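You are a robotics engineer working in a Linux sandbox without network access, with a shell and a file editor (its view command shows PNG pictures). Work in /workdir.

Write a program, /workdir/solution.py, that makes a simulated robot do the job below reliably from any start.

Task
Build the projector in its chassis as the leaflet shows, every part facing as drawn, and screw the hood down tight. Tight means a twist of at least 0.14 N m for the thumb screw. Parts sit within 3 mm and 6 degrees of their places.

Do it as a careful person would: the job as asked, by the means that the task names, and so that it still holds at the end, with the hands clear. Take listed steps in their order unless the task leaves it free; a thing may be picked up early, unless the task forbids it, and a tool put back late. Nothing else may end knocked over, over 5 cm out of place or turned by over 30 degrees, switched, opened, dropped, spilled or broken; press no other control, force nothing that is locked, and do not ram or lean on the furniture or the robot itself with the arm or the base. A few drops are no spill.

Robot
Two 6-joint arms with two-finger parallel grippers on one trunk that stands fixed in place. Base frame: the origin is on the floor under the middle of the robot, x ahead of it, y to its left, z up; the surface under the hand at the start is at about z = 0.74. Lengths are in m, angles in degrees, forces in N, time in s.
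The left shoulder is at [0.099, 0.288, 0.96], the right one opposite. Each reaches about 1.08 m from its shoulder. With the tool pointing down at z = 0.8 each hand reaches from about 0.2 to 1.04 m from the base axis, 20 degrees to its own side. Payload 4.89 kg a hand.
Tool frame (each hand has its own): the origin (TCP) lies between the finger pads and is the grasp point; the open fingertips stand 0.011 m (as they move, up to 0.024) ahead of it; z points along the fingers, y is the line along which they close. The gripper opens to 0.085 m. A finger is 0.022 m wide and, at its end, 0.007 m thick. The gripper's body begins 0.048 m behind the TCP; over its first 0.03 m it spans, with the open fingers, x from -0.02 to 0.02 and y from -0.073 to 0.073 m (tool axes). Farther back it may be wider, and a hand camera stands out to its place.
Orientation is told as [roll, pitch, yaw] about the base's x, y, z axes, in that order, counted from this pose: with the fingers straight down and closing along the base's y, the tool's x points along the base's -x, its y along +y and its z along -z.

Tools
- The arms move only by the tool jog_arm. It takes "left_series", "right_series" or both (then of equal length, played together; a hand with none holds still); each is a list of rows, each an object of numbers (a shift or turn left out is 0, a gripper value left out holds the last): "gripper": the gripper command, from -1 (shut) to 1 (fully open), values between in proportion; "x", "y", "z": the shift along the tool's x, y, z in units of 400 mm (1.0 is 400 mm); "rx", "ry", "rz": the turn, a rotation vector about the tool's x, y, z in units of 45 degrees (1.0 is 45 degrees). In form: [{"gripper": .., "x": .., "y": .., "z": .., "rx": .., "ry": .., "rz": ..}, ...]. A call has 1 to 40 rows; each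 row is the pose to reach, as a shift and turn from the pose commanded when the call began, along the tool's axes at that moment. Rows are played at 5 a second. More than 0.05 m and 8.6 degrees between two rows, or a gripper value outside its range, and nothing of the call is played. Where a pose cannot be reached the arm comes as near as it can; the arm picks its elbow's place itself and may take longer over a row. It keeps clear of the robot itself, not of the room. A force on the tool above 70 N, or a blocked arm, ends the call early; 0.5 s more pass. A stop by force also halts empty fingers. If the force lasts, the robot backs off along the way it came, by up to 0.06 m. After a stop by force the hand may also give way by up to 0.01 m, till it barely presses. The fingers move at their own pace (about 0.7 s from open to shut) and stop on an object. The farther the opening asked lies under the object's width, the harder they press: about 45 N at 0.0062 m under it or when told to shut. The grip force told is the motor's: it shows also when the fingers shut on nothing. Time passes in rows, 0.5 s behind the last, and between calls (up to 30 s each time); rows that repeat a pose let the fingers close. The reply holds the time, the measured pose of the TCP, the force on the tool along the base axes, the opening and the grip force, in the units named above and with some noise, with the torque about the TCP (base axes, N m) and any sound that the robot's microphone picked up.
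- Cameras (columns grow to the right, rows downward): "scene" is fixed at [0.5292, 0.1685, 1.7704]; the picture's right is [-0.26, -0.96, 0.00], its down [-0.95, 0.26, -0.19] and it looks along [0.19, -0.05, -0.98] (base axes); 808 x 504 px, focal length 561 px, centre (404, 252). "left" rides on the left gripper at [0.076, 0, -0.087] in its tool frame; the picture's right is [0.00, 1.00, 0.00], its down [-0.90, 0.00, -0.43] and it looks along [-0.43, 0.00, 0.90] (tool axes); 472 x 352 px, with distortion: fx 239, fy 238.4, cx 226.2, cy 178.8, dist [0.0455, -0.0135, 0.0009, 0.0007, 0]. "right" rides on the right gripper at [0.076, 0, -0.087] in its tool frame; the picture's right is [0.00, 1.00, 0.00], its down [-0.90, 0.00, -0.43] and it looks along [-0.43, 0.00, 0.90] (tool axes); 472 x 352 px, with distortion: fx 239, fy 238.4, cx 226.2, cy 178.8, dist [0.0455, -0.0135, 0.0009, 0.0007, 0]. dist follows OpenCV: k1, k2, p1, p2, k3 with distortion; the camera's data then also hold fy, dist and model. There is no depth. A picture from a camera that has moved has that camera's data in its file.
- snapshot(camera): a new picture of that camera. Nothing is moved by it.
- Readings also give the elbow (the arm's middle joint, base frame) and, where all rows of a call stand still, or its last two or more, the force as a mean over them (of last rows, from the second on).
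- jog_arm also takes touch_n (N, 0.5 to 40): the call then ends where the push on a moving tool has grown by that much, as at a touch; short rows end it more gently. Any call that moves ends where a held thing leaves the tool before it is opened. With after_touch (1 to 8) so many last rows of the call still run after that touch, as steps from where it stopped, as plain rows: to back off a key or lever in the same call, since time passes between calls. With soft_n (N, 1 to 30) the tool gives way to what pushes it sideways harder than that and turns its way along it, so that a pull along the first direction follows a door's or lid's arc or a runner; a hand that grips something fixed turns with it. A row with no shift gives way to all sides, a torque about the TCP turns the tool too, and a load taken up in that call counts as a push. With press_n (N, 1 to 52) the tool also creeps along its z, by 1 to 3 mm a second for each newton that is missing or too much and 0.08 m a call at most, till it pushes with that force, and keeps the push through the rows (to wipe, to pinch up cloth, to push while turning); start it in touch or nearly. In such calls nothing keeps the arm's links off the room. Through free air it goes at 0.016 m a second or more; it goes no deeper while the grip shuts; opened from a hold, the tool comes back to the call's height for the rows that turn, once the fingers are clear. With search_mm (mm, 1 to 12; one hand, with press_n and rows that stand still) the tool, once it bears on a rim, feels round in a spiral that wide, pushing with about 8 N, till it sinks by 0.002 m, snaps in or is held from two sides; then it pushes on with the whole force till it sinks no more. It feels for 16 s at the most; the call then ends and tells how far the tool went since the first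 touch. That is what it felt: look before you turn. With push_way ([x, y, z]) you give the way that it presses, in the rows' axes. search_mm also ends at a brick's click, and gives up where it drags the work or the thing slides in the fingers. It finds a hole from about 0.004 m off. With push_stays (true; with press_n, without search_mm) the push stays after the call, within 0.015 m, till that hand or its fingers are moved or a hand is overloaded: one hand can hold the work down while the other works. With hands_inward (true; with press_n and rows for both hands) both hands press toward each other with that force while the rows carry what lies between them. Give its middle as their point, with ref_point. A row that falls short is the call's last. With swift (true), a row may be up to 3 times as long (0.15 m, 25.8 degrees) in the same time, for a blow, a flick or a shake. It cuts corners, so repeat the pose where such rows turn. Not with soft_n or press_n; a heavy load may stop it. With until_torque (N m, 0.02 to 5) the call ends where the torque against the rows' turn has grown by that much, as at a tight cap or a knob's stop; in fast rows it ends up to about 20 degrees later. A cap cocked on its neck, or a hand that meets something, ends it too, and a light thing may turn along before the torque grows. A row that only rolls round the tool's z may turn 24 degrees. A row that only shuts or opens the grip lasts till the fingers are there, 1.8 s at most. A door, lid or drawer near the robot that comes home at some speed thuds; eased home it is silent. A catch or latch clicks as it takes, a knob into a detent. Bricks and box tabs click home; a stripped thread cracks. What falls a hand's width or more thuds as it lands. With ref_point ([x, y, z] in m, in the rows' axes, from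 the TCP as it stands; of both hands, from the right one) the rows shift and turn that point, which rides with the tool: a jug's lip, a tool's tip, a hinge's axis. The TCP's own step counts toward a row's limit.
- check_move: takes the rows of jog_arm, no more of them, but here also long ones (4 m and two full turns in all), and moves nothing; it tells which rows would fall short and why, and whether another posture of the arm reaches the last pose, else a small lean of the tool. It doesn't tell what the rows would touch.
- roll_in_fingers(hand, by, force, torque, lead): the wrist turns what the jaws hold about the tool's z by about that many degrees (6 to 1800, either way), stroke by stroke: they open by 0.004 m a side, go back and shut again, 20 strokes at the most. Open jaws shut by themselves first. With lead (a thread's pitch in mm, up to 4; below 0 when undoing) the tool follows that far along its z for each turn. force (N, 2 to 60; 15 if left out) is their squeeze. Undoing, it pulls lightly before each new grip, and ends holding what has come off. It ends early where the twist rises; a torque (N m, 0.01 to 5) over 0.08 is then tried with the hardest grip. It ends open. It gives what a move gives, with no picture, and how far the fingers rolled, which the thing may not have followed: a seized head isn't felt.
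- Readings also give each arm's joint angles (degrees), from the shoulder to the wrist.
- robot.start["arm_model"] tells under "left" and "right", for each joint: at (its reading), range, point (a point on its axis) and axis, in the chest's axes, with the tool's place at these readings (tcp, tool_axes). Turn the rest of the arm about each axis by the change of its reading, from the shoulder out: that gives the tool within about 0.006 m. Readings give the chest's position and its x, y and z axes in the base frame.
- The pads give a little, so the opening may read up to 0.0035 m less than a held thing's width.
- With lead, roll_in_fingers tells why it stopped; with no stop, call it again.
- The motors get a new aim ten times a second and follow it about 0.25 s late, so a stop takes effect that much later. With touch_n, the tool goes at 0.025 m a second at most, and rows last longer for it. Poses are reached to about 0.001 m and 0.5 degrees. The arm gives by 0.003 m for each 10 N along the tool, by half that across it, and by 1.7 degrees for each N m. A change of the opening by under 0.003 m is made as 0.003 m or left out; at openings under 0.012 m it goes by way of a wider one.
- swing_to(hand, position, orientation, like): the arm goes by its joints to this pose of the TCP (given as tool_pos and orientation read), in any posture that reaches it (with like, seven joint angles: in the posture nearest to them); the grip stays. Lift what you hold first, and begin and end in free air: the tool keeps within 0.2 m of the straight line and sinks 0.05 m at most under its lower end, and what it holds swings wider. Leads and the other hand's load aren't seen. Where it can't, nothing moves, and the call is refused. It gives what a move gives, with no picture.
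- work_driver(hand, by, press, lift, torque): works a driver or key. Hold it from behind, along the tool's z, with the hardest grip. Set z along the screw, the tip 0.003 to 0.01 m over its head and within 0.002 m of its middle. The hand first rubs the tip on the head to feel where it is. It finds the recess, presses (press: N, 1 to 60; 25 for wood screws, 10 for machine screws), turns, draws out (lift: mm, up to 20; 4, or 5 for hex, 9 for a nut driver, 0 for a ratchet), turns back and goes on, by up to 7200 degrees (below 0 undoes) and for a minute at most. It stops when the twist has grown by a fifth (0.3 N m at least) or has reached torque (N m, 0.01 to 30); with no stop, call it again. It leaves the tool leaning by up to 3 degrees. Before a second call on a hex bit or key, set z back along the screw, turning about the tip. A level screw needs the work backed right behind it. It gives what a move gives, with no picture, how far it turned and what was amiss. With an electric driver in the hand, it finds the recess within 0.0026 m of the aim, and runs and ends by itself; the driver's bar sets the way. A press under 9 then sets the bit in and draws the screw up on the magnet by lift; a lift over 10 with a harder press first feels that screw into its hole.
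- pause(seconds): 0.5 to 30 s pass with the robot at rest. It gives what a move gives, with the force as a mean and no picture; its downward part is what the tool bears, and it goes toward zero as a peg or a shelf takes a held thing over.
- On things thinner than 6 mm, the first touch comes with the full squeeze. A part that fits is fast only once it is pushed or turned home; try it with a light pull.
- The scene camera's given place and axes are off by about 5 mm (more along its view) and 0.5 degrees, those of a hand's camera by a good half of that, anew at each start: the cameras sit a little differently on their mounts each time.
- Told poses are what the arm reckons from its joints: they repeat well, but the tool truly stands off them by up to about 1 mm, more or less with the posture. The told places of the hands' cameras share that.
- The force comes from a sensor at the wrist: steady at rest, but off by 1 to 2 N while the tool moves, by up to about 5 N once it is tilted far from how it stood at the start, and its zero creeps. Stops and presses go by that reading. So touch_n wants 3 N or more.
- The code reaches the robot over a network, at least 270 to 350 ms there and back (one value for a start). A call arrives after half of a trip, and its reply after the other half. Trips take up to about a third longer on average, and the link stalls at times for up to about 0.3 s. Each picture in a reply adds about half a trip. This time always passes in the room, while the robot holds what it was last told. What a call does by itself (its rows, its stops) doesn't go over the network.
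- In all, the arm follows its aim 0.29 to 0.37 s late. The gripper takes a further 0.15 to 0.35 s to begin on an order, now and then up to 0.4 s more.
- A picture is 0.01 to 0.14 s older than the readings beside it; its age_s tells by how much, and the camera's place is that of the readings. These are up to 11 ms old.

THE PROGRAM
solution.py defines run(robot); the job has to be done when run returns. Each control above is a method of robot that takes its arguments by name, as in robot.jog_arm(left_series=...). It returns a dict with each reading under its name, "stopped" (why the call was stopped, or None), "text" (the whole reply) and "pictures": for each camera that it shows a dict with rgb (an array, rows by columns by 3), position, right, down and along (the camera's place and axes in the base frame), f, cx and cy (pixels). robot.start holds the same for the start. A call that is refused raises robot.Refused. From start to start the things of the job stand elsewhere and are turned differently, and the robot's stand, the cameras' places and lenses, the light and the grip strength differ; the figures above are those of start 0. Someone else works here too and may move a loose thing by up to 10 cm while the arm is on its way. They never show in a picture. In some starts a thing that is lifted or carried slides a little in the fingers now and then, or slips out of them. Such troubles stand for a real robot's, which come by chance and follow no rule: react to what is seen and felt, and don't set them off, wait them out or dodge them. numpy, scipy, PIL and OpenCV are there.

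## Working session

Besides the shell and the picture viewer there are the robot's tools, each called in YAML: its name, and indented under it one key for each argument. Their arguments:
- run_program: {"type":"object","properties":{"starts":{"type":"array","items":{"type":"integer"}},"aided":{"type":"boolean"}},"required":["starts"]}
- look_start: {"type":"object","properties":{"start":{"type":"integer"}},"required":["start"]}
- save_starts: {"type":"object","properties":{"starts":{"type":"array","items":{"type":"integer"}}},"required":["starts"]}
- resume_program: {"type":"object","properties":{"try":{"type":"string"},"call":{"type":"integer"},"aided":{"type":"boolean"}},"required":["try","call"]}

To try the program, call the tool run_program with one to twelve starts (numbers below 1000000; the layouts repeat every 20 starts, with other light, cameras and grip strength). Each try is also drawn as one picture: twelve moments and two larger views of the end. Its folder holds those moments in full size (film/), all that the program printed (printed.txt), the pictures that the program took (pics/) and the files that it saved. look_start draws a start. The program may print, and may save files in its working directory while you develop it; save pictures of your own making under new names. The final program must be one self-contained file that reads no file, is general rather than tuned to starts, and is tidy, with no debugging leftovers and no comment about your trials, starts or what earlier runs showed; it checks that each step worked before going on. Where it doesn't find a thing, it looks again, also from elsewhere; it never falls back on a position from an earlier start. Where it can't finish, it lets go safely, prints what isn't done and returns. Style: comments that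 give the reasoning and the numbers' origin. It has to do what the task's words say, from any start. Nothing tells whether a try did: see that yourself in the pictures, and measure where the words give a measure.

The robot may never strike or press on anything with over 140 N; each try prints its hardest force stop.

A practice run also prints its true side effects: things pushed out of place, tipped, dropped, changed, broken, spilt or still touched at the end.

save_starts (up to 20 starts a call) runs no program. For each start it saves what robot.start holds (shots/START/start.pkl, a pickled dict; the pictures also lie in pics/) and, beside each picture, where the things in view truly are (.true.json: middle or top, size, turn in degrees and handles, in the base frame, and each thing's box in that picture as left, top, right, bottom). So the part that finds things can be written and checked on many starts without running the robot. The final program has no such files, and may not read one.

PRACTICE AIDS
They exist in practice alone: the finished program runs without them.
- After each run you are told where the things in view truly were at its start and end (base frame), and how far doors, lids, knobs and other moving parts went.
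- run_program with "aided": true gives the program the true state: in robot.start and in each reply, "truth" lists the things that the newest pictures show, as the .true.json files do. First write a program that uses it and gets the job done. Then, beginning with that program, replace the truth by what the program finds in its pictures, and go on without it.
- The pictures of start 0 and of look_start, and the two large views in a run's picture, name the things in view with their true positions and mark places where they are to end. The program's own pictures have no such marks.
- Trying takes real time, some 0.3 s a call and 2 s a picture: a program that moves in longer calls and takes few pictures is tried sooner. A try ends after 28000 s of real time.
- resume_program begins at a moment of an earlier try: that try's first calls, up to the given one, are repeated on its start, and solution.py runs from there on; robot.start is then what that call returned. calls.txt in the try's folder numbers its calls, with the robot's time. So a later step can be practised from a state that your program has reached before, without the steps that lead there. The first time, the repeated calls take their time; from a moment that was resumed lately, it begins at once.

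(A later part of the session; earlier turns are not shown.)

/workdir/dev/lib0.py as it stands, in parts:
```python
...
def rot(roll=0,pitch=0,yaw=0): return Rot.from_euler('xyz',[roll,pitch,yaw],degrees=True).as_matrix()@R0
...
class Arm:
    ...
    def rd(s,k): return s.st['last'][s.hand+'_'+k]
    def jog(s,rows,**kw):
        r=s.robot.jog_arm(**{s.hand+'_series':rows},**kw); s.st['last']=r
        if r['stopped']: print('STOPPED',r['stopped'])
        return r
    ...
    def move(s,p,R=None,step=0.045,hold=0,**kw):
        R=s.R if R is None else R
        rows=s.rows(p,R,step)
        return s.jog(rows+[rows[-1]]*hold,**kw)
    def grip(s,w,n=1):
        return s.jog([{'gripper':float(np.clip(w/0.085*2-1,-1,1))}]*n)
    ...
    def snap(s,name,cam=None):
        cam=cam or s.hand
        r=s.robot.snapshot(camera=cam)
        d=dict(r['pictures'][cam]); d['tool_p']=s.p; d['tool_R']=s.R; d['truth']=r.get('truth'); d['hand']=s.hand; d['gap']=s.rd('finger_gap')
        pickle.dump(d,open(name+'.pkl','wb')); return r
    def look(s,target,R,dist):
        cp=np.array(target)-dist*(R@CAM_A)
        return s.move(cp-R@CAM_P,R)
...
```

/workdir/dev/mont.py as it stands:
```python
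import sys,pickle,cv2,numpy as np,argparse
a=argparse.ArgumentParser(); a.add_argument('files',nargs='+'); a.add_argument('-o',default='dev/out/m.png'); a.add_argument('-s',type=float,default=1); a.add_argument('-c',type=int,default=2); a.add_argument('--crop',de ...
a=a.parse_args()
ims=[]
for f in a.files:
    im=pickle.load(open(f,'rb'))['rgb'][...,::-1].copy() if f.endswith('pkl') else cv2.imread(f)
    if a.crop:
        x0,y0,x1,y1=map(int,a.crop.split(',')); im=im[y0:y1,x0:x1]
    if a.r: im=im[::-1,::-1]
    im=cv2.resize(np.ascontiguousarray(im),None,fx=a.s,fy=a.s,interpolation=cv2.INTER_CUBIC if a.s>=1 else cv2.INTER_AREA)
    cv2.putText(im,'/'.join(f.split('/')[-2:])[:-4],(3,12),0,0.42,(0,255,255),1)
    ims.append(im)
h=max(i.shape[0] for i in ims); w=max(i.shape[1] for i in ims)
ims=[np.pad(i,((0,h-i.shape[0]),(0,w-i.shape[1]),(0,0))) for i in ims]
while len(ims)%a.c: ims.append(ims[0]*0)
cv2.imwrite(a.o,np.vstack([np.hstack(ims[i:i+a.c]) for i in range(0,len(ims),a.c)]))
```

```bash
cd /workdir; cat dev/meas1.py; cat dev/meas2.py; cat solution.py
```

```text
exec(open('/workdir/dev/meas_core.py').read())
def guides(T,sx,sy,h,cl,wall,arm,ch,chh,z0,paint):
    # U at both y ends
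    out=[]; a=sx/2+cl; b=sy/2+cl
    for s in(1,-1):
        out.append(prism([(s*b,z0),(s*(b+wall),z0),(s*(b+wall),h),(s*(b+ch),h),(s*b,h-chh)],2*(a+wall),paint,0))
        for t in(1,-1):
            out.append(prism([(z0,t*a),(z0,t*(a+wall)),(h,t*(a+wall)),(h,t*(a+ch)),(h-chh,t*a)],(s*(sy/2-arm),s*(b+wall)),paint,1))
    return [o.at(T) for o in out]
def build(p):
    S=[slab(204,138,p.cr,(6,p.floor),'chassis')]
    for s in(1,-1):
        S+=[box(2*p.rimlx,(s*p.rimy0,s*p.rimy1),(p.floor,p.rimh),'chassis'),box((s*p.rimx0,s*p.rimx1),2*p.rimly,(p.floor,p.rimh),'chassis')]
        S+=[rod(p.pr,(p.floor,p.ph),'brass',(s*p.px,s*p.py)),rod(p.hr,(p.ph,p.ph+.02),'hole',(s*p.px,s*p.py))]
    g=lambda x,y,yaw,sx,sy,h,cl:guides(pose((x,y,0),Z*yaw),sx,sy,h,cl,p.wall,p.arm,p.ch,p.chh,p.floor,'chassis')
    S+=g(p.lampx,p.lampy,0,p.lampw,44,p.h1,p.cl)+g(p.funx,p.funy,0,32,46,p.h1,p.cl)+g(p.f1x,p.f1y,0,5,52,p.h2,p.cl2)+g(p.panx,p.pany,0,5,52,p.h2,p.cl2)+g(p.f2x,p.f2y,0,5,52,p.h2,p.cl2)
    S+=g(p.mx,p.my,p.myaw,5,52,p.h2,p.cl2)+g(p.lx,p.ly,0,32,p.lensd,p.h3,p.cl)+g(p.bx,p.by,90,5,56,p.h2,p.cl2)+g(p.fx,p.fy,0,12,40,p.h4,p.cl)
    J=[slab(p.jl,p.jw,p.jr,(0,p.jh),'yellow')]
    for s in(1,-1):
        J+=[box(2*p.wx1,(s*p.wy0,s*p.wy1),(p.jh,p.wh),'yellow'),rod(p.br,(p.jh,p.bh),'steel',(s*p.boltx,0))]
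        J+=[box((s*p.wx0,s*p.wx1),(t*p.wl,t*p.wy1),(p.jh,p.wh),'yellow') for t in(1,-1)]
    return S+[j.at(pose((p.jdx,p.jdy,0))) for j in J]
par=dict(cr=8,floor=10,rimlx=90,rimly=57,rimy0=62.5,rimy1=65,rimx0=95.5,rimx1=98,rimh=16,pr=6.5,ph=58,px=84,py=52,hr=3.5,wall=2.4,arm=5.5,ch=1.2,chh=2.5,cl=.6,cl2=.6,
 lampx=-77,lampy=29,lampw=28,funx=-40,funy=29,f1x=-7,f1y=29,panx=14,pany=29,f2x=35,f2y=29,mx=67,my=29,myaw=45,lx=67,ly=-39.5,lensd=28,bx=2,by=-46,fx=-57,fy=-35,h1=19,h2=25,h3=18,h4=20,
 jl=250,jw=174,jr=8,jh=6,wx0=103,wx1=109,wy0=70,wy1=76,wl=38,wh=10,br=4.5,bh=9,boltx=115,jdx=0,jdy=0)
if __name__=='__main__':
    vs=views('004_start19/chas*.pkl')
    for v in vs: print(v.name,(v.d['tool_p']*1000).round(),end=';')
    par,T,mount,offs,ms=fitgeo(build,par,pose((780,-30,740),Z*-90),vs,[-2.61,1.76,-2.97,0.25,-0.13,0.02],[TABLE],sched=(5,5,4,3,3,2,2,2,1.5,1.5,1.5,1.5),fitmount=True,fixed=('chh','ch'),posesig=(5,5,.3,.1,.1,5),psig=1)
    print(offs.round(2).tolist()); pickle.dump((par,T,mount),open('/workdir/dev/chassis_fit.pkl','wb'))
    k=[i for i,v in enumerate(vs) if v.name in('chasA_l_0_-45','chasB_l_0_45')]
    cv2.imwrite('/workdir/dev/out/a.png',np.hstack([draw(vs[i],[ms[i]],(100,20,360,320),3) for i in k]))
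__name__='x'; exec(open('/workdir/dev/meas1.py').read())
_,_,ML=pickle.load(open('/workdir/dev/chassis_fit.pkl','rb'))
out=[]
def show(vs,ms,names,crop=(166,120,286,240),s=3):
    for v,m in zip(vs,ms):
        if v.name in names: out.append(cv2.resize(draw(v,[m],crop,s),(360,360),interpolation=cv2.INTER_AREA))
S=(6,5,4,3,3,2,2,1.5,1.5)
def lamp(p):
    return [box((p.b0,p.b1),p.w,(0,p.h),'steel')]+[box((p.f0,p.b0),((k-3.5)*p.pitch-p.t/2,(k-3.5)*p.pitch+p.t/2),(0,p.h),'steel') for k in range(8)]+[box((p.b1,p.b1+.3),p.sq,(p.lz-p.sq/2,p.lz+p.sq/2),'white'),rod(p.lr,(p.b1,p.b1+.5),'led',(0,p.lz),0)]
vs=views('004_start19/lamp*.pkl'); r=fitgeo(lamp,dict(b0=8,b1=13.5,w=44,h=42,f0=-14,pitch=6,t=2,sq=18,lz=22,lr=6),pose((601.4,181.6,740),Z*70),vs,ML,[TABLE],(2,2,2,2,1.5,1.5),fixed=('f0',)); show(vs,r[4],['lamp_l_0_-65'])
def fun(p):
    return [box(p.l,p.w,(0,p.h),'blue'),prism([(p.a0,p.aw),(p.a0,-p.aw),(p.a1,0)],(p.h,p.h+.3),'white'),box((p.l/2,p.l/2+.02),p.ow,(p.o0,p.o1),'white'),box((-p.l/2,-p.l/2-.02),p.iw,(p.i0,p.i1),'white')]
vs=views('004_start19/funnel*.pkl'); r=fitgeo(fun,dict(l=32,w=46,h=42,a0=-10,a1=11,aw=9,ow=42,o0=3,o1=40,iw=14,i0=17,i1=29),pose((972.4,254.6,740),Z*35),vs,ML,[TABLE],S); show(vs,r[4],['funnel_l_0_-100'])
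def lens(p):
    return [box(p.l,p.w,(0,p.h),'black'),rod(p.r,(-p.w/2,p.e),'black',(p.z,0),1),rod(p.hr,(p.w/2,p.w/2+.02),'hole',(p.z,0),1),rod(p.gr,(p.e,p.e-.02),'hub',(p.z,0),1)]
vs=views('004_start19/lens*.pkl'); r=fitgeo(lens,dict(l=32,w=28,h=41,r=12,e=-38,z=23,hr=11,gr=10),pose((776+12*.829,380-12*.559,740),Z*-124),vs,ML,[TABLE],S); show(vs,r[4],['lens_l_0_-80'])
def screw(p):
    return [rod(p.r,(-6,p.h),'brass'),rod(p.cr,(p.c,-6),'brass'),rod(p.sr,(p.s,p.c),'brass')]
vs=views('004_start19/screw*.pkl'); r=fitgeo(screw,dict(r=11,h=6,cr=5.5,c=-10,sr=2.5,s=-22),pose((641,99,751),Z*84)@pose(turn=Y*90),vs,ML,[TABLE],S,posesig=(5,5,1,3,3,5)); show(vs,r[4],['screw_l_0_39'])
def rack(p):
    o=[slab(p.l,p.w,p.r,(0,p.fl),'yellow')]
    for k,(c,w,h) in enumerate((('white',52,44),('orange',52,44),('red',52,44),('white',52,44),('green',56,40))):
        T=pose(((k-2)*40,0,0)); o+=guides(T,5,w,p.gh,p.cl,p.wall,p.arm,1.2,2.5,p.fl,'yellow')
        if c=='green':
            q=[box(p.t,w,(5,5+h),c)]+[box((2.5,2.6),(getattr(p,f'c{i}a'),getattr(p,f'c{i}b')),(getattr(p,f'c{i}c'),getattr(p,f'c{i}d')),'black') for i in range(4)]
        else: q=[box(p.t,p.pw,(5+h-p.bar2,5+p.ph),c),box(p.t,w,(5,5+p.bar3),c)]+[box(p.t,(s*p.pw/2,s*(26-p.bar)),(5,5+h),c) for s in(1,-1)]+[box(p.pt,w-4,(7,3+h),{'white':'fresnel','orange':'screen','red':'red'}[c])]
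        o+=[s.at(T) for s in q]
    return o
vs=views('004_start19/rack*.pkl')+views('004_start19/chasA_l_0_90.pkl'); r=fitgeo(rack,dict(l=200,w=72,r=4,fl=5,gh=17,cl=.6,wall=2.5,arm=5.6,t=5,pw=52,ph=44,bar=5,bar2=5,bar3=5,pt=3,c0a=-16,c0b=0,c0c=22,c0d=36,c1a=5,c1b=15,c1c=27,c1d=35,c2a=6,c2b=14,c2c=15,c2d=23,c3a=-18,c3b=-2,c3c=12,c3d=17),pose((840.4,215.6,740),Z*-90),vs,ML,[TABLE],S); show(vs,r[4],['rackA_l_0_45','rackB_l_0_90'],(146,100,306,260))
def hood(p):
    return [slab(p.l,p.w,p.r,(0,p.h),'white'),box(p.hl,p.hw,(p.h,p.hh),'black')]+[rod(p.hr,(p.h,p.h+.02),'hole',(s*p.px,s*p.py)) for s in(1,-1)]+[box((p.n0,p.n1),(-p.w/2,-p.w/2-.02),(0,p.nh),'rotor')]+[box((p.v0+k*p.vp-p.vw/2,p.v0+k*p.vp+p.vw/2),(-p.w/2,-p.w/2-.02),(p.vz0,p.vz1),'rotor') for k in range(8)]
vs=views('004_start19/hood*.pkl')+views('004_start19/stand*.pkl'); r=fitgeo(hood,dict(l=204,w=138,r=8,h=51,hl=80,hw=16,hh=69,hr=3,px=85,py=52,n0=54,n1=82,nh=37,v0=-77,vp=6,vw=2.5,vz0=12,vz1=38),pose((655,-375,740),Z*-67),vs,np.zeros(6),[TABLE],(8,8,6)+S,fitmount=True,fixed=('px','py'),psig=1); MR=r[2]; show(vs,r[4],['hood_r_-15_23','hood_r_-15_68'],(116,60,346,290))
def stand(p): return [slab(p.l,p.w,p.r,(0,p.fl),'yellow')]+[x for s in(1,-1) for x in(rod(p.pr,(p.fl,p.h),'yellow',(s*p.px,0)),rod(p.hr,(p.h,p.h+.02),'hole',(s*p.px,0)))]
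vs=views('004_start19/stand*.pkl'); r=fitgeo(stand,dict(l=80,w=32,r=4,fl=4,pr=7,h=19,px=25,hr=3),pose((650,-130,740),Z*-90),vs,MR,[TABLE],(10,8,8)+S); show(vs,r[4],['stand_r_0_45'],(126,80,306,260))
def fan(p): return [box(p.l,p.w,(0,p.h),'black'),rod(p.r,p.hl,'hub',(0,p.h/2),0)]
vs=views('004_start19/fan*.pkl'); r=fitgeo(fan,dict(l=12,w=40,h=40,r=7.5,hl=12.3),pose((808,-213,740),Z*-146),vs,MR,[TABLE],S,fixed=('hl',)); show(vs,r[4],['fan_r_0_80'])
np.save('/workdir/dev/mounts19.npy',[ML,MR])
cv2.imwrite('/workdir/dev/out/a.png',np.vstack([np.hstack(out[:5]),np.hstack(out[5:])]))
import numpy as np, pickle
from scipy.spatial.transform import Rotation as Rot
R0=np.diag([-1.,1.,-1.])
def rot(roll=0,pitch=0,yaw=0): return Rot.from_euler('xyz',[roll,pitch,yaw],degrees=True).as_matrix()@R0
def Rz(a): return Rot.from_euler('z',a,degrees=True).as_matrix()
def eul(R): return Rot.from_matrix(R@R0.T).as_euler('xyz',degrees=True)
CAM_P=np.array([0.076,0,-0.087]); CAM_A=np.array([-0.43,0,0.903])
class Arm:
    def __init__(s,robot,hand,st):
        s.robot=robot; s.hand=hand; s.st=st; s.g=1.0
    @property
    def p(s): return np.array(s.st['last'][s.hand+'_tool_pos'])
    @property
    def R(s): return rot(*s.st['last'][s.hand+'_orientation'])
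    def rd(s,k): return s.st['last'][s.hand+'_'+k]
    def jog(s,rows,**kw):
        r=s.robot.jog_arm(**{s.hand+'_series':rows},**kw); s.st['last']=r
        if r['stopped']: print('STOPPED',r['stopped'])
        return r
    def rows(s,p,R,step=0.045,ang=8,n=1):
        d=s.R.T@(np.array(p)-s.p); rv=Rot.from_matrix(s.R.T@R).as_rotvec(degrees=True)
        n=int(max(n,np.ceil(np.linalg.norm(d)/step),np.ceil(np.linalg.norm(rv)/ang)))
        return [dict(zip(('x','y','z','rx','ry','rz'),map(float,np.r_[d/0.4,rv/45]*(i+1)/n))) for i in range(n)]
    def move(s,p,R=None,step=0.045,hold=0,**kw):
        R=s.R if R is None else R
        rows=s.rows(p,R,step)
        return s.jog(rows+[rows[-1]]*hold,**kw)
    def grip(s,w,n=1):
        return s.jog([{'gripper':float(np.clip(w/0.085*2-1,-1,1))}]*n)
    def swing(s,p,R,**kw):
        r=s.robot.swing_to(hand=s.hand,position=[float(v) for v in p],orientation=[float(v) for v in eul(R)],**kw); s.st['last']=r; return r
    def snap(s,name,cam=None):
        cam=cam or s.hand
        r=s.robot.snapshot(camera=cam)
        d=dict(r['pictures'][cam]); d['tool_p']=s.p; d['tool_R']=s.R; d['truth']=r.get('truth'); d['hand']=s.hand; d['gap']=s.rd('finger_gap')
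        pickle.dump(d,open(name+'.pkl','wb')); return r
    def look(s,target,R,dist):
        cp=np.array(target)-dist*(R@CAM_A)
        return s.move(cp-R@CAM_P,R)
def ik(hand,p,R):
    s=1 if hand=='left' else -1
    W=np.array(p)-0.242*R[:,2]-[0.06,0.42*s,0.96]
    r=np.hypot(W[0],W[1]); phi=np.arctan2(W[1],W[0])+s*np.arcsin(0.134/r)
    u=np.array([np.cos(phi),np.sin(phi),0]); v=np.array([-u[1],u[0],0])
    a=np.cross(R[:,2],v); a/=np.linalg.norm(a)
    w1=W-0.1*a
    reach=np.hypot(w1@u,w1[2])
    j7=s*np.degrees(np.arctan2(-a@R[:,1],-a@R[:,0]))
    return reach,j7,-s*np.degrees(phi)
def run(robot):
    st={'last':robot.start}
    L=Arm(robot,'left',st); Rr=Arm(robot,'right',st)
    def look(A,c,R,d,name):
        A.look(c,R,d); A.jog([{}]*2); A.snap(name)
    L.move([0.55,0.35,0.88],rot(0,0,0),hold=2)
    for g in (85,70,55,40,25,12,0):
        L.grip(g/1000,3); L.snap(f'self_{g}')
    L.move([0.55,0.15,1.02],rot(0,0,-90),hold=2)
    Rr.move([0.55,-0.15,1.05],rot(0,-30,90))
    look(Rr,[0.55,0.15,1.045],rot(0,-64.5,90),0.2,'front_0')
    for g in (12,25,40,55,70,85):
        L.grip(g/1000,3); Rr.snap(f'front_{g}')
    look(Rr,[0.55,0.15,1.12],rot(0,-64.5,90),0.36,'front_far')
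    L.move([0.55,0.15,1.02],rot(0,0,0),hold=2); Rr.snap('side_far')
    L.move([0.55,0.15,1.02],rot(0,0,90),hold=2); Rr.snap('back_far')
    L.move([0.55,0.15,1.02],rot(0,0,0),hold=2); L.grip(0,3)
    look(Rr,[0.53,0.15,1.07],rot(0,-64.5,90),0.22,'side_near')
    Rr.move([0.55,-0.2,1.05],rot(0,-30,60)); L.move([0.55,0.4,1.0],rot()); L.grip(0.085)
    # fan: lift it and show both faces to the left camera
    Rr.move([0.808,-0.213,0.9],rot(0,0,34),hold=1); Rr.grip(0.06); Rr.move([0.808,-0.213,0.785],rot(0,0,34),step=0.02,hold=1); Rr.grip(0.03)
    Rr.move([0.808,-0.213,0.9],step=0.02)
    Rr.move([0.55,-0.05,1.02],rot(0,0,90),hold=1)
    L.move([0.55,0.2,1.05],rot(0,-30,-90))
    look(L,[0.55,-0.05,0.995],rot(0,-64.5,-90),0.15,'fanA')
    L.move(L.p+[0,0.12,0]); Rr.move([0.55,-0.05,1.02],rot(0,0,0)); Rr.move([0.55,-0.05,1.02],rot(0,0,-90),hold=1)
    look(L,[0.55,-0.05,0.995],rot(0,-64.5,-90),0.22,'fanB')
    L.move(L.p+[0,0.2,0]); L.move([0.55,0.45,1.05],rot())
    Rr.move([0.62,-0.05,0.9],rot(0,0,-90)); Rr.move([0.58,-0.02,0.82],rot(0,0,-90)); Rr.move([0.58,-0.02,0.783],step=0.003,touch_n=4); Rr.grip(0.085); Rr.move([0.58,-0.02,0.95])
    Rr.move([0.55,-0.5,1.05],rot())
    L.move([0.58,0.1,0.95],rot(0,-20,-90))
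    look(L,[0.58,-0.02,0.76],rot(0,-35,-90),0.085,'fanC')
    L.move([0.58,-0.02,0.95],rot(0,0,-10)); L.move([0.58,-0.02,0.95],rot(0,-35,90))
    look(L,[0.58,-0.02,0.76],rot(0,-35,90),0.085,'fanD')
    L.move([0.58,-0.02,0.98]); L.move([0.55,0.45,1.05],rot())
    c=np.array([1.058,-0.087,0.873]); yaw=2
    up=Rz(yaw)@np.array([0.55,0,0.835]); lf=Rz(yaw)@np.array([0,1.,0])
    Rr.move([0.75,-0.25,1.0],rot(0,-30,0))
    look(Rr,c-0.012*up-0.15*lf,rot(0,-35,yaw),0.145,'leaf8')
    look(Rr,c+0.08*up-0.15*lf,rot(0,-35,yaw),0.145,'leaf4')
    Rr.move([0.75,-0.25,1.0],rot(0,-30,0))
```

View /workdir/start0/pics/000_scene.png

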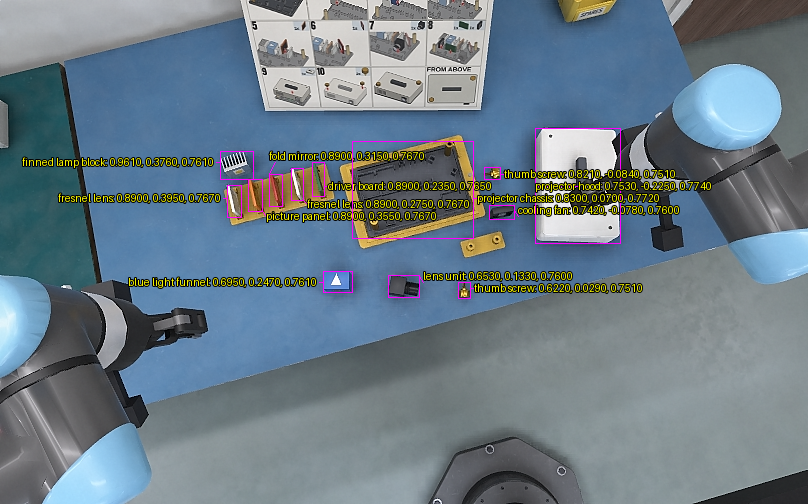

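```bash
cd /workdir; ls runs/004_start19 runs/003_start3 runs/007_start19 runs/006_start3 runs/006_start3/pics | head -200; python dev/mont.py runs/004_start19/chasA_l_0_-45.pkl runs/004_start19/rackA_l_0_45.pkl runs/004_start19/lamp_l_0_-65.pkl runs/004_start19/lens_l_0_-80.pkl runs/004_start19/hood_r_-15_23.pkl runs/004_start19/screw_l_0_39.pkl -c 3 -o dev/out/m.png; cat shots/0/pics/000_scene.true.json | head -c 3000
```

```text
runs/003_start3:
calls.txt
film
film.png
leaf_00.pkl
leaf_01.pkl
leaf_02.pkl
leaf_03.pkl
leaf_10.pkl
leaf_11.pkl
leaf_12.pkl
leaf_13.pkl
leaf_20.pkl
leaf_21.pkl
leaf_22.pkl
leaf_23.pkl
leaf_all.pkl
pics
printed.txt
solution.py

runs/004_start19:
calls.txt
chas00_l_25_0.pkl
chas01_l_25_0.pkl
chas10_l_25_0.pkl
chas11_l_25_0.pkl
chas20_l_25_0.pkl
chas21_l_25_0.pkl
chasA_l_0_-135.pkl
chasA_l_0_-175.pkl
chasA_l_0_-45.pkl
chasA_l_0_-90.pkl
chasA_l_0_0.pkl
chasA_l_0_135.pkl
chasA_l_0_45.pkl
chasA_l_0_90.pkl
chasB_l_0_-135.pkl
chasB_l_0_-175.pkl
chasB_l_0_-45.pkl
chasB_l_0_-90.pkl
chasB_l_0_0.pkl
chasB_l_0_135.pkl
chasB_l_0_45.pkl
chasB_l_0_90.pkl
chas_l_25_0.pkl
fan_r_0_-100.pkl
fan_r_0_-11.pkl
fan_r_0_-146.pkl
fan_r_0_-56.pkl
fan_r_0_124.pkl
fan_r_0_169.pkl
fan_r_0_34.pkl
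fan_r_0_80.pkl
film
film.png
funnel_l_0_-10.pkl
funnel_l_0_-100.pkl
funnel_l_0_-145.pkl
funnel_l_0_-55.pkl
funnel_l_0_35.pkl
hood_r_-15_-112.pkl
hood_r_-15_-157.pkl
hood_r_-15_-22.pkl
hood_r_-15_-67.pkl
hood_r_-15_113.pkl
hood_r_-15_158.pkl
hood_r_-15_23.pkl
hood_r_-15_68.pkl
lamp_l_0_-110.pkl
lamp_l_0_-155.pkl
lamp_l_0_-20.pkl
lamp_l_0_-65.pkl
lamp_l_0_115.pkl
lamp_l_0_140.pkl
lamp_l_0_25.pkl
lamp_l_0_70.pkl
lens_l_0_-124.pkl
lens_l_0_-165.pkl
lens_l_0_-34.pkl
lens_l_0_-80.pkl
lens_l_0_101.pkl
lens_l_0_11.pkl
lens_l_0_146.pkl
lens_l_0_56.pkl
pics
printed.txt
rackA_l_0_-150.pkl
rackA_l_0_-45.pkl
rackA_l_0_-90.pkl
rackA_l_0_0.pkl
rackA_l_0_150.pkl
rackA_l_0_45.pkl
rackA_l_0_90.pkl
rackB_l_0_-150.pkl
rackB_l_0_-45.pkl
rackB_l_0_-90.pkl
rackB_l_0_0.pkl
rackB_l_0_150.pkl
rackB_l_0_45.pkl
rackB_l_0_90.pkl
scene.pkl
screw_l_0_-141.pkl
screw_l_0_-170.pkl
screw_l_0_-51.pkl
screw_l_0_-6.pkl
screw_l_0_-96.pkl
screw_l_0_125.pkl
screw_l_0_39.pkl
screw_l_0_84.pkl
solution.py
stand_r_0_-120.pkl
stand_r_0_-45.pkl
stand_r_0_-90.pkl
stand_r_0_0.pkl
stand_r_0_150.pkl
stand_r_0_45.pkl
stand_r_0_90.pkl

runs/006_start3:
calls.txt
film
film.png
pics
printed.txt
solution.py

runs/006_start3/pics:
000_left.json
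000_left.png
000_right.json
000_right.png
000_scene.json
000_scene.png
004_scene.json
004_scene.png

runs/007_start19:
back_far.pkl
calls.txt
fanA.pkl
fanB.pkl
fanC.pkl
fanD.pkl
film
film.png
front_0.pkl
front_12.pkl
front_25.pkl
front_40.pkl
front_55.pkl
front_70.pkl
front_85.pkl
front_far.pkl
leaf4.pkl
leaf8.pkl
pics
printed.txt
self_0.pkl
self_12.pkl
self_25.pkl
self_40.pkl
self_55.pkl
self_70.pkl
self_85.pkl
side_far.pkl
side_near.pkl
solution.py
{"time_s": 0.0, "things": [{"name": "finned lamp block", "centre": [0.961, 0.376, 0.761], "size": [0.028, 0.044, 0.042], "yaw": -176.0, "tilt": 0, "foot_top_z": [0.74, 0.782], "box": [220, 151, 253, 179]}, {"name": "blue light funnel", "centre": [0.695, 0.247, 0.761], "size": [0.032, 0.046, 0.043], "yaw": -15.0, "tilt": 0, "foot_top_z": [0.74, 0.783], "box": [323, 271, 352, 292]}, {"name": "fresnel lens", "centre": [0.89, 0.395, 0.767], "size": [0.005, 0.052, 0.044], "yaw": -90.0, "tilt": 0, "foot_top_z": [0.745, 0.789], "box": [227, 185, 241, 217]}, {"name": "picture panel", "centre": [0.89, 0.355, 0.767], "size": [0.005, 0.052, 0.044], "yaw": -90.0, "tilt": 0, "foot_top_z": [0.745, 0.789], "box": [248, 179, 262, 211]}, {"name": "fresnel lens", "centre": [0.89, 0.275, 0.767], "size": [0.005, 0.052, 0.044], "yaw": -90.0, "tilt": 0, "foot_top_z": [0.745, 0.789], "box": [291, 168, 303, 200]}, {"name": "fold mirror", "centre": [0.89, 0.315, 0.767], "size": [0.005, 0.052, 0.044], "yaw": -90.0, "tilt": 0, "foot_top_z": [0.745, 0.789], "box": [269, 174, 282, 206]}, {"name": "lens unit", "centre": [0.653, 0.133, 0.76], "size": [0.032, 0.052, 0.041], "yaw": -25.0, "tilt": 0, "foot_top_z": [0.74, 0.781], "box": [388, 275, 419, 297]}, {"name": "cooling fan", "centre": [0.742, -0.078, 0.76], "size": [0.012, 0.04, 0.04], "yaw": 175.0, "tilt":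 0, "foot_top_z": [0.74, 0.78], "box": [489, 205, 514, 219]}, {"name": "driver board", "centre": [0.89, 0.235, 0.765], "size": [0.005, 0.056, 0.04], "yaw": -90.0, "tilt": 0, "foot_top_z": [0.745, 0.785], "box": [312, 162, 324, 196]}, {"name": "projector hood", "centre": [0.753, -0.225, 0.774], "size": [0.204, 0.138, 0.069], "yaw": -17.0, "tilt": 0, "foot_top_z": [0.74, 0.809], "box": [535, 128, 620, 243]}, {"name": "thumb screw", "centre": [0.622, 0.029, 0.751], "size": [0.022, 0.022, 0.028], "yaw": -15.0, "tilt": 90, "foot_top_z": [0.74, 0.762], "box": [458, 282, 470, 298]}, {"name": "thumb screw", "centre": [0.821, -0.084, 0.751], "size": [0.022, 0.022, 0.028], "yaw": 81.0, "tilt": 90, "foot_top_z": [0.74, 0.762], "box": [484, 167, 500, 179]}, {"name": "projector chassis", "centre": [0.83, 0.07, 0.772], "size": [0.204, 0.138, 0.052], "yaw": -90.0, "tilt": 0, "foot_top_z": [0.746, 0.798], "box": [352, 141, 473, 238]}]}
```

View /workdir/dev/out/m.png

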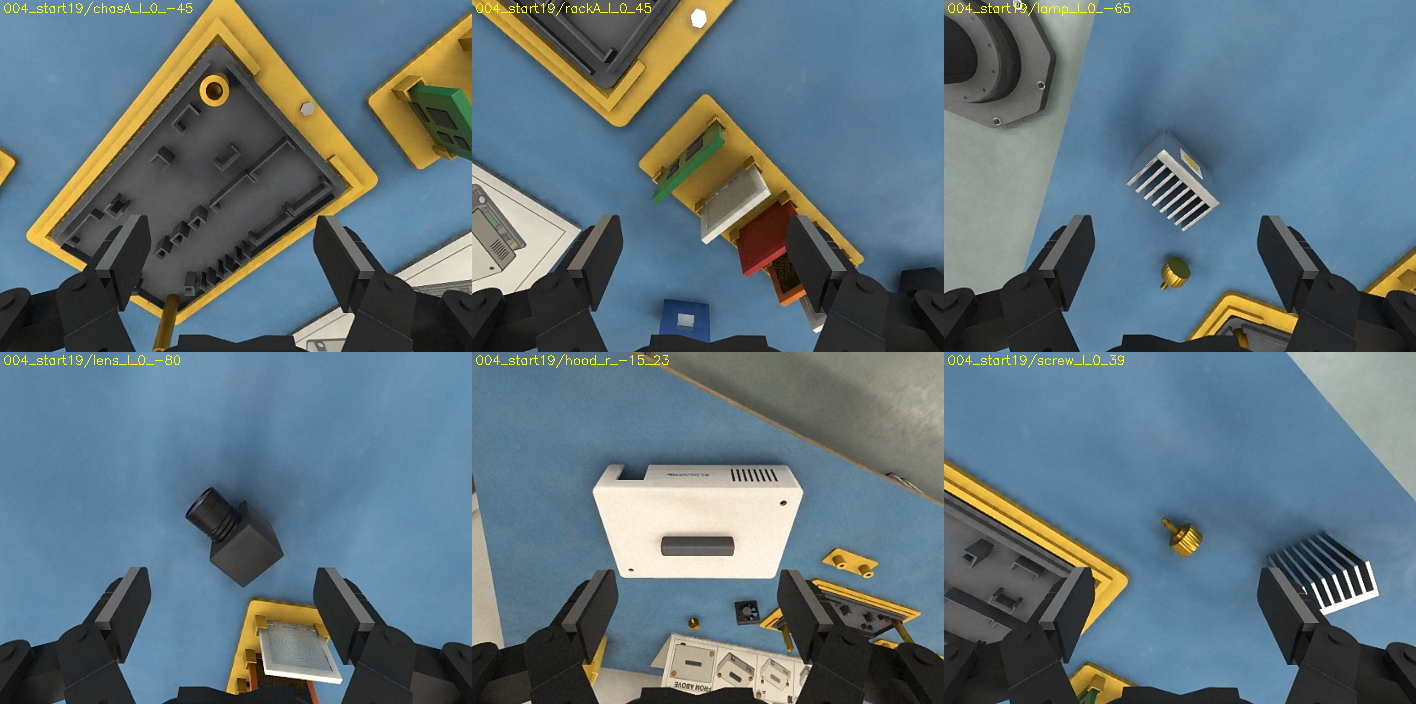

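```bash
cd /workdir; grep -h -B2 -A3 "left the tool" runs/006_*/printed.txt | cut -c1-260 | head -60; sed -n '/def run/,$p' runs/006_start3/solution.py | head -70; ls runs/006_start3/film
```

```text
   lift 133.1 gap 0.0519 23.9 F [-0.9, -0.3, -0.9] ([-0.0, 0.0, -0.016], -90.0, 0) []
   carry 135.8 gap 0.0519 23.9 F [-0.5, -0.4, -0.7] ([-0.0, 0.0, -0.016], -50.0, 0) []
STOPPED stopped in row 4 (left hand): the held thing left the tool; the commanded pose is now the measured one
   back 137.6 gap 0.0455 0.1 F [-0.9, 0.0, -0.5] ([-0.047, -0.0, -0.101], -60.0, 2) ['stopped in row 4 (left hand): the held thing left the tool; the commanded pose is now the measured one']
   low 139.7 gap 0.0455 0.1 F [-0.4, 0.0, 0.5] ([-0.092, 0.001, -0.046], -60.0, 0) []
   set 142.6 gap 0.0455 0.1 F [-0.9, -0.1, -0.3] ([-0.092, 0.0, -0.02], -60.0, 0) []
   open 144.4 gap 0.0725 0.1 F [-0.6, 0.2, -0.1] ([-0.092, 0.001, -0.02], -60.0, 0) []
--
   grip 217.7 gap 0.056 22.5 F [-0.6, -0.3, 0.5] ([-0.001, 0.0, -0.015], -90.0, 0) []
   lift 219.8 gap 0.056 22.8 F [0.1, -0.3, -0.6] ([0.0, 0.001, -0.015], -90.0, 0) []
STOPPED stopped in row 6 (left hand): the held thing left the tool; the commanded pose is now the measured one
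   carry 221.8 gap 0.0493 0.0 F [0.3, -0.3, -0.1] ([0.05, 0.027, -0.114], 0.0, 82) ['stopped in row 6 (left hand): the held thing left the tool; the commanded pose is now the measured one']
   back 224.3 gap 0.0493 0.1 F [0.0, -0.4, 0.1] ([-0.05, 0.028, -0.114], 0.0, 82) []
   low 226.1 gap 0.0493 0.0 F [0.2, -0.6, 0.2] ([-0.051, 0.028, -0.059], 0.0, 82) []
   set 228.9 gap 0.0493 0.1 F [0.0, -0.1, 0.4] ([-0.052, 0.028, -0.034], 0.0, 82) []
--
   down 219.3 gap 0.0336 0.1 F [0.4, 0.1, 0.7] ([0.0, 0.0, -0.046], 176.0, 0) []
   grip 220.8 gap 0.016 25.5 F [-1.3, 0.2, 3.9] ([0.0, 0.0, -0.046], 176.0, 0) []
STOPPED stopped in row 5 (right hand): the held thing left the tool; the commanded pose is now the measured one
   lift 222.5 gap 0.0073 0.1 F [0.3, 0.1, -0.7] ([0.001, 0.002, -0.126], 174.0, 0) ['stopped in row 5 (right hand): the held thing left the tool; the commanded pose is now the measured one']
   carry 225.0 gap 0.0073 0.1 F [0.6, 0.6, -0.1] ([0.121, 0.002, -0.126], 174.0, 0) []
   back 227.5 gap 0.0073 0.1 F [0.2, 0.1, 0.2] ([0.001, 0.002, -0.126], 174.0, 0) []
   low 229.3 gap 0.0073 0.1 F [0.8, 0.4, 0.7] ([0.0, 0.002, -0.07], 174.0, 0) []
--
   lift 190.5 gap 0.0401 21.1 F [0.4, 0.2, -0.3] ([0.001, 0.001, -0.015], 26.0, 1) []
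   carry 193.0 gap 0.0401 21.1 F [0.1, 0.5, -0.4] ([0.0, 0.0, -0.015], 66.0, 0) []
STOPPED stopped in row 8 (left hand): the held thing left the tool; the commanded pose is now the measured one
   back 195.6 gap 0.0326 0.1 F [-0.3, 0.4, -0.1] ([0.003, 0.001, -0.095], 26.0, 0) ['stopped in row 8 (left hand): the held thing left the tool; the commanded pose is now the measured one']
   low 197.4 gap 0.0326 1.0 F [-1.6, 0.0, 10.7] ([0.003, 0.002, -0.043], 26.0, 0) []
STOPPED stopped in row 2 (left hand): the force on the tool changed by as much as was asked; the commanded pose now lies on the row's line, as far along as the tool got
   set 198.7 gap 0.0326 0.1 F [0.0, -0.2, 1.2] ([0.003, 0.002, -0.043], 26.0, 0) ["stopped in row 2 (left hand): the force on the tool changed by as much as was asked; the commanded pose now lies on the row's line, as far along as the tool got"]
def run(robot):
    st={'last':robot.start}
    L=Arm(robot,'left',st); Rr=Arm(robot,'right',st)
    home={'left':[0.5,0.55,1.0],'right':[0.5,-0.55,1.0]}
    Rr.move(home['right'],rot(0,0,0)); L.move(home['left'],rot(0,0,0))
    r=robot.snapshot(camera='scene'); T=r['truth']
    def near(r,name,p):
        c=[t for t in r['truth'] if t['name']==name]
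        return min(c,key=lambda t:np.linalg.norm(np.array(t['centre'])-p)) if c else None
    def log(tag,A,r,name):
        t=near(r,name,A.p)
        ex=[l for l in r['text'].split('\n') if not l.startswith(('left','right','chest','time'))]
        print('  ',tag,r['time'],'gap',A.rd('finger_gap'),A.rd('grip_force'),'F',A.rd('contact_force'),None if t is None else (np.round(np.array(t['centre'])-A.p,3).tolist(),t['yaw'],t['tilt']),ex)
    prev=None
    for t in T:
        n=t['name']
        if 'chassis' in n or 'leaflet' in n: continue
        c=np.array(t['centre']); yaw=(t['yaw']+90.5)%180-90.5
        z=t['foot_top_z'][1]-0.006
        if 'hood' in n: z+=0.017
        if 'screw' in n: z=0.768
        if 'unit' in n: c=c+Rz(t['yaw'])@[0,0.012,0]; yaw=(t['yaw']+180)%180-90
        p=np.r_[c[:2],z]; R=rot(0,0,yaw)
        A=min((L,Rr),key=lambda A:ik(A.hand,p,R)[0])
        if ik(A.hand,p+[0,0,0.09],R)[0]>0.81: print('skip',n); continue
        if prev is not None and prev is not A: prev.move(home[prev.hand],rot())
        prev=A
        print(n,A.hand,c)
        A.move(p+[0,0,0.09],R,hold=1); 
        w=0.014 if 'hood' in n else 0.022 if 'screw' in n else 0.032 if 'unit' in n else t['size'][1]
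        r=A.grip(w+0.02); log('above',A,r,n)
        t2=near(r,n,c)
        if np.linalg.norm(np.array(t2['centre'])-t['centre'])>0.002: print('   MOVED',t,t2); continue
        r=A.move(p,R,step=0.02,hold=1); log('down',A,r,n)
        t2=near(r,n,c)
        if np.linalg.norm(np.array(t2['centre'])-t['centre'])>0.002: print('   MOVED2',t,t2); A.move(p+[0,0,0.09],R); continue
        r=A.grip(w-0.007); log('grip',A,r,n)
        r=A.move(p+[0,0,0.08],R,step=0.02,hold=1); log('lift',A,r,n)
        q=p+[0,0,0.08]; q[0]-=0.12
        r=A.move(q,rot(0,0,yaw+40),step=0.02,hold=1); log('carry',A,r,n)
        r=A.move(p+[0,0,0.08],R,step=0.02,hold=1); log('back',A,r,n)
        r=A.move(p+[0,0,0.025],R,step=0.02,hold=1); log('low',A,r,n)
        r=A.move(p,R,step=0.003,touch_n=4); log('set',A,r,n)
        r=A.grip(w+0.02); log('open',A,r,n)
        A.move(p+[0,0,0.1],R)
00_0s.png
01_11s.png
02_30s.png
03_58s.png
04_77s.png
05_97s.png
06_116s.png
07_140s.png
08_170s.png
09_213s.png
10_251s.png
11_279s.png
```

View /workdir/runs/006_start13/film.png

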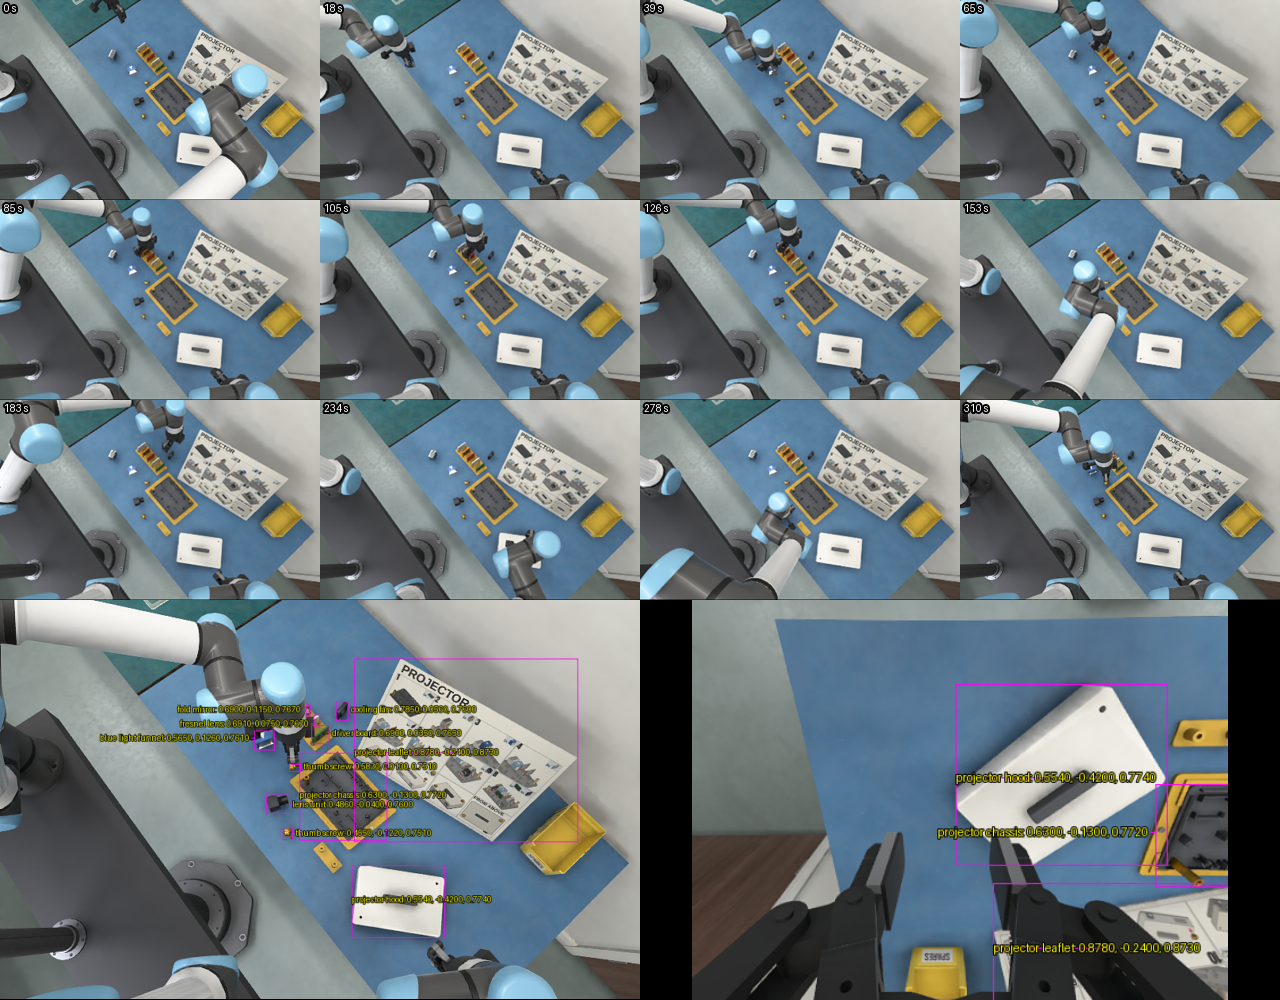

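```bash
cd /workdir; cat dev/lib0.py > solution.py; cat >> solution.py <<'EOF'
LOG=open('log.txt','w')
def log(*a): print(*a,file=LOG,flush=True)
def run(robot):
    st={'last':robot.start}
    L=Arm(robot,'left',st); Rr=Arm(robot,'right',st)
    def rep(tag,A,r,names=('thumb screw','projector hood')):
        st['last']=r
        ex=[l for l in r['text'].split('\n') if not l.startswith(('left','right','chest','time'))]
        log(tag,r['time'],'p',A.rd('tool_pos'),A.rd('orientation'),'gap',A.rd('finger_gap'),A.rd('grip_force'),'F',A.rd('contact_force'),'T',A.rd('wrist_torque'),ex)
        log('      ',[(t['name'][-5:],t['centre'],t['yaw'],t['tilt'],t['foot_top_z']) for t in r['truth'] if t['name'] in names])
    Rr.move([0.5,-0.55,1.0],rot()); L.move([0.42,0.7,1.05],rot())
    r=robot.snapshot(camera='scene')
    R=rot(0,0,-67); Rr.move([.655,-.375,.9],R); Rr.grip(.03); Rr.move([.655,-.375,.8185],R,step=.02,hold=1); Rr.snap('hood_pre'); rep('grip',Rr,Rr.grip(.009))
    Rr.move([.655,-.375,.90],R,step=.02); R=rot(0,0,-90); rep('over',Rr,Rr.move([.780,-.030,.90],R,step=.02,hold=2)); Rr.snap('hood_over')
    Rr.move([.780,-.030,.845],R,step=.005,touch_n=5,hold=2); Rr.snap('hood_low')
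    rep('set',Rr,Rr.move([.780,-.030,.825],R,step=.002,touch_n=4)); rep('open',Rr,Rr.grip(.03)); Rr.move([.78,-.03,.92],R,hold=2); Rr.grip(.085); Rr.snap('hood_on')
    for k,(h,yaw) in enumerate((((.832,-.115),0),((.728,.055),0))):
        R=rot(0,10,yaw); Rr.look([*h,.8015],R,.15); Rr.jog([{}]*2); Rr.snap(f'hole{k}')
    Rr.move([.65,-.15,.95],rot(0,-25,0)); Rr.look([.72,-.06,.77],rot(0,-25,0),.2); Rr.jog([{}]*2); Rr.snap('hood_side')
    Rr.move([0.42,-0.7,1.05],rot())
    r=robot.snapshot(camera='scene')
    # screw
    R=rot(0,45,84); c=np.array([.641,.099,.751]); off=0.0244-0.002
    p=c-off*R[:,2]
    L.move([0.6,0.25,0.95],R); L.move(p+[0,0,.06],R); L.grip(.034); L.snap('screw_pre'); rep('down',L,L.move(p,R,step=.005,touch_n=5,hold=1)); rep('grip',L,L.grip(.015)); L.snap('screw_grip')
    rep('lift',L,L.move(p+[0,0,.12],R,step=.02))
    R2=rot(0,-45,-50); s=np.array([.645,-.105,.7685]); q=s-off*R2[:,2]
    L.move([.6,.0,.9],rot(0,0,20)); rep('turn',L,L.move(q+[0,0,.08],R2,hold=2)); L.move(q+[0,0,.016],R2,step=.01,hold=2); L.snap('screw_over_stand')
    r=L.jog([{}]*5,press_n=6,search_mm=3,push_way=[float(v) for v in L.R.T@[0,0,-1]]); rep('stand',L,r); L.snap('screw_in_stand')
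    rep('open',L,L.grip(.034)); L.move(L.p+[0,0,.06],hold=2); L.snap('screw_standing')
    R=rot(0,0,0); p=s+[0,0,.0244-.005]; L.move(p+[0,0,.05],R); rep('down',L,L.move(p,R,step=.005,hold=2)); L.snap('screw_v_pre'); rep('grip',L,L.grip(.015)); L.move(p+[0,0,.07],R,step=.01)
    h=np.array([.728,.055,.8015+.022+.002+.0194]); L.move(h+[0,0,.012],R,step=.02); rep('over',L,L.move(h,R,step=.005,hold=2)); L.snap('screw_over_hole')
    rep('touch',L,L.move(h-[0,0,.016],R,step=.001,touch_n=3)); L.snap('screw_touch')
    rep('pause',L,robot.pause(seconds=0.5))
    for k in range(5):
        r=robot.roll_in_fingers(hand='left',by=720,lead=0.8,torque=0.2); rep('roll',L,r); L.snap(f'roll{k}')
        if r['stopped']: break
    L.move(L.p+[0,0,.1])
EOF
```

```text
(no output)
```

run_program:
  starts: [19]
  aided: true

```text
start 19: the program ran to its end; ended at 305 s after 65 calls; force stops 0; side effects: none; picture: runs/008_start19/film.png
truly, at the start (base frame, m): finned lamp block middle [0.601, 0.181, 0.761], turned 70.0 degrees; blue light funnel middle [0.972, 0.254, 0.761], turned 35.0 degrees; fresnel lens middle [0.84, 0.295, 0.767], turned -90.0 degrees; picture panel middle [0.84, 0.255, 0.767], turned -90.0 degrees; fresnel lens middle [0.84, 0.175, 0.767], turned -90.0 degrees; fold mirror middle [0.84, 0.215, 0.767], turned -90.0 degrees; lens unit middle [0.776, 0.38, 0.76], turned -124.0 degrees; cooling fan middle [0.808, -0.213, 0.76], turned -146.0 degrees; driver board middle [0.84, 0.135, 0.765], turned -90.0 degrees; projector hood middle [0.655, -0.375, 0.774], turned -67.0 degrees; thumb screw middle [0.896, -0.281, 0.751], turned -146.0 degrees; thumb screw middle [0.64, 0.091, 0.751], turned -96.0 degrees; projector chassis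 middle [0.78, -0.03, 0.772], turned -90.0 degrees
truly, at the end (base frame, m): finned lamp block middle [0.601, 0.181, 0.761], turned 70.0 degrees; blue light funnel middle [0.972, 0.254, 0.761], turned 35.0 degrees; fresnel lens middle [0.84, 0.295, 0.767], turned -90.0 degrees; picture panel middle [0.84, 0.255, 0.767], turned -90.0 degrees; fresnel lens middle [0.84, 0.175, 0.767], turned -90.0 degrees; fold mirror middle [0.84, 0.215, 0.767], turned -90.0 degrees; cooling fan middle [0.808, -0.213, 0.76], turned -146.0 degrees; driver board middle [0.84, 0.135, 0.765], turned -90.0 degrees; projector hood middle [0.745, -0.358, 0.774], turned -68.0 degrees; thumb screw middle [0.896, -0.281, 0.751], turned -146.0 degrees; thumb screw middle [0.728, 0.055, 0.802], turned 144.0 degrees; projector chassis middle [0.78, -0.03, 0.772], turned -90.0 degrees; projector leaflet middle [1.058, -0.087, 0.873], turned -88.0 degrees
STOPPED stopped in row 15 (left hand): the force on the tool changed by as much as was asked; the commanded pose now lies on the row's line, as far along as the tool got
```

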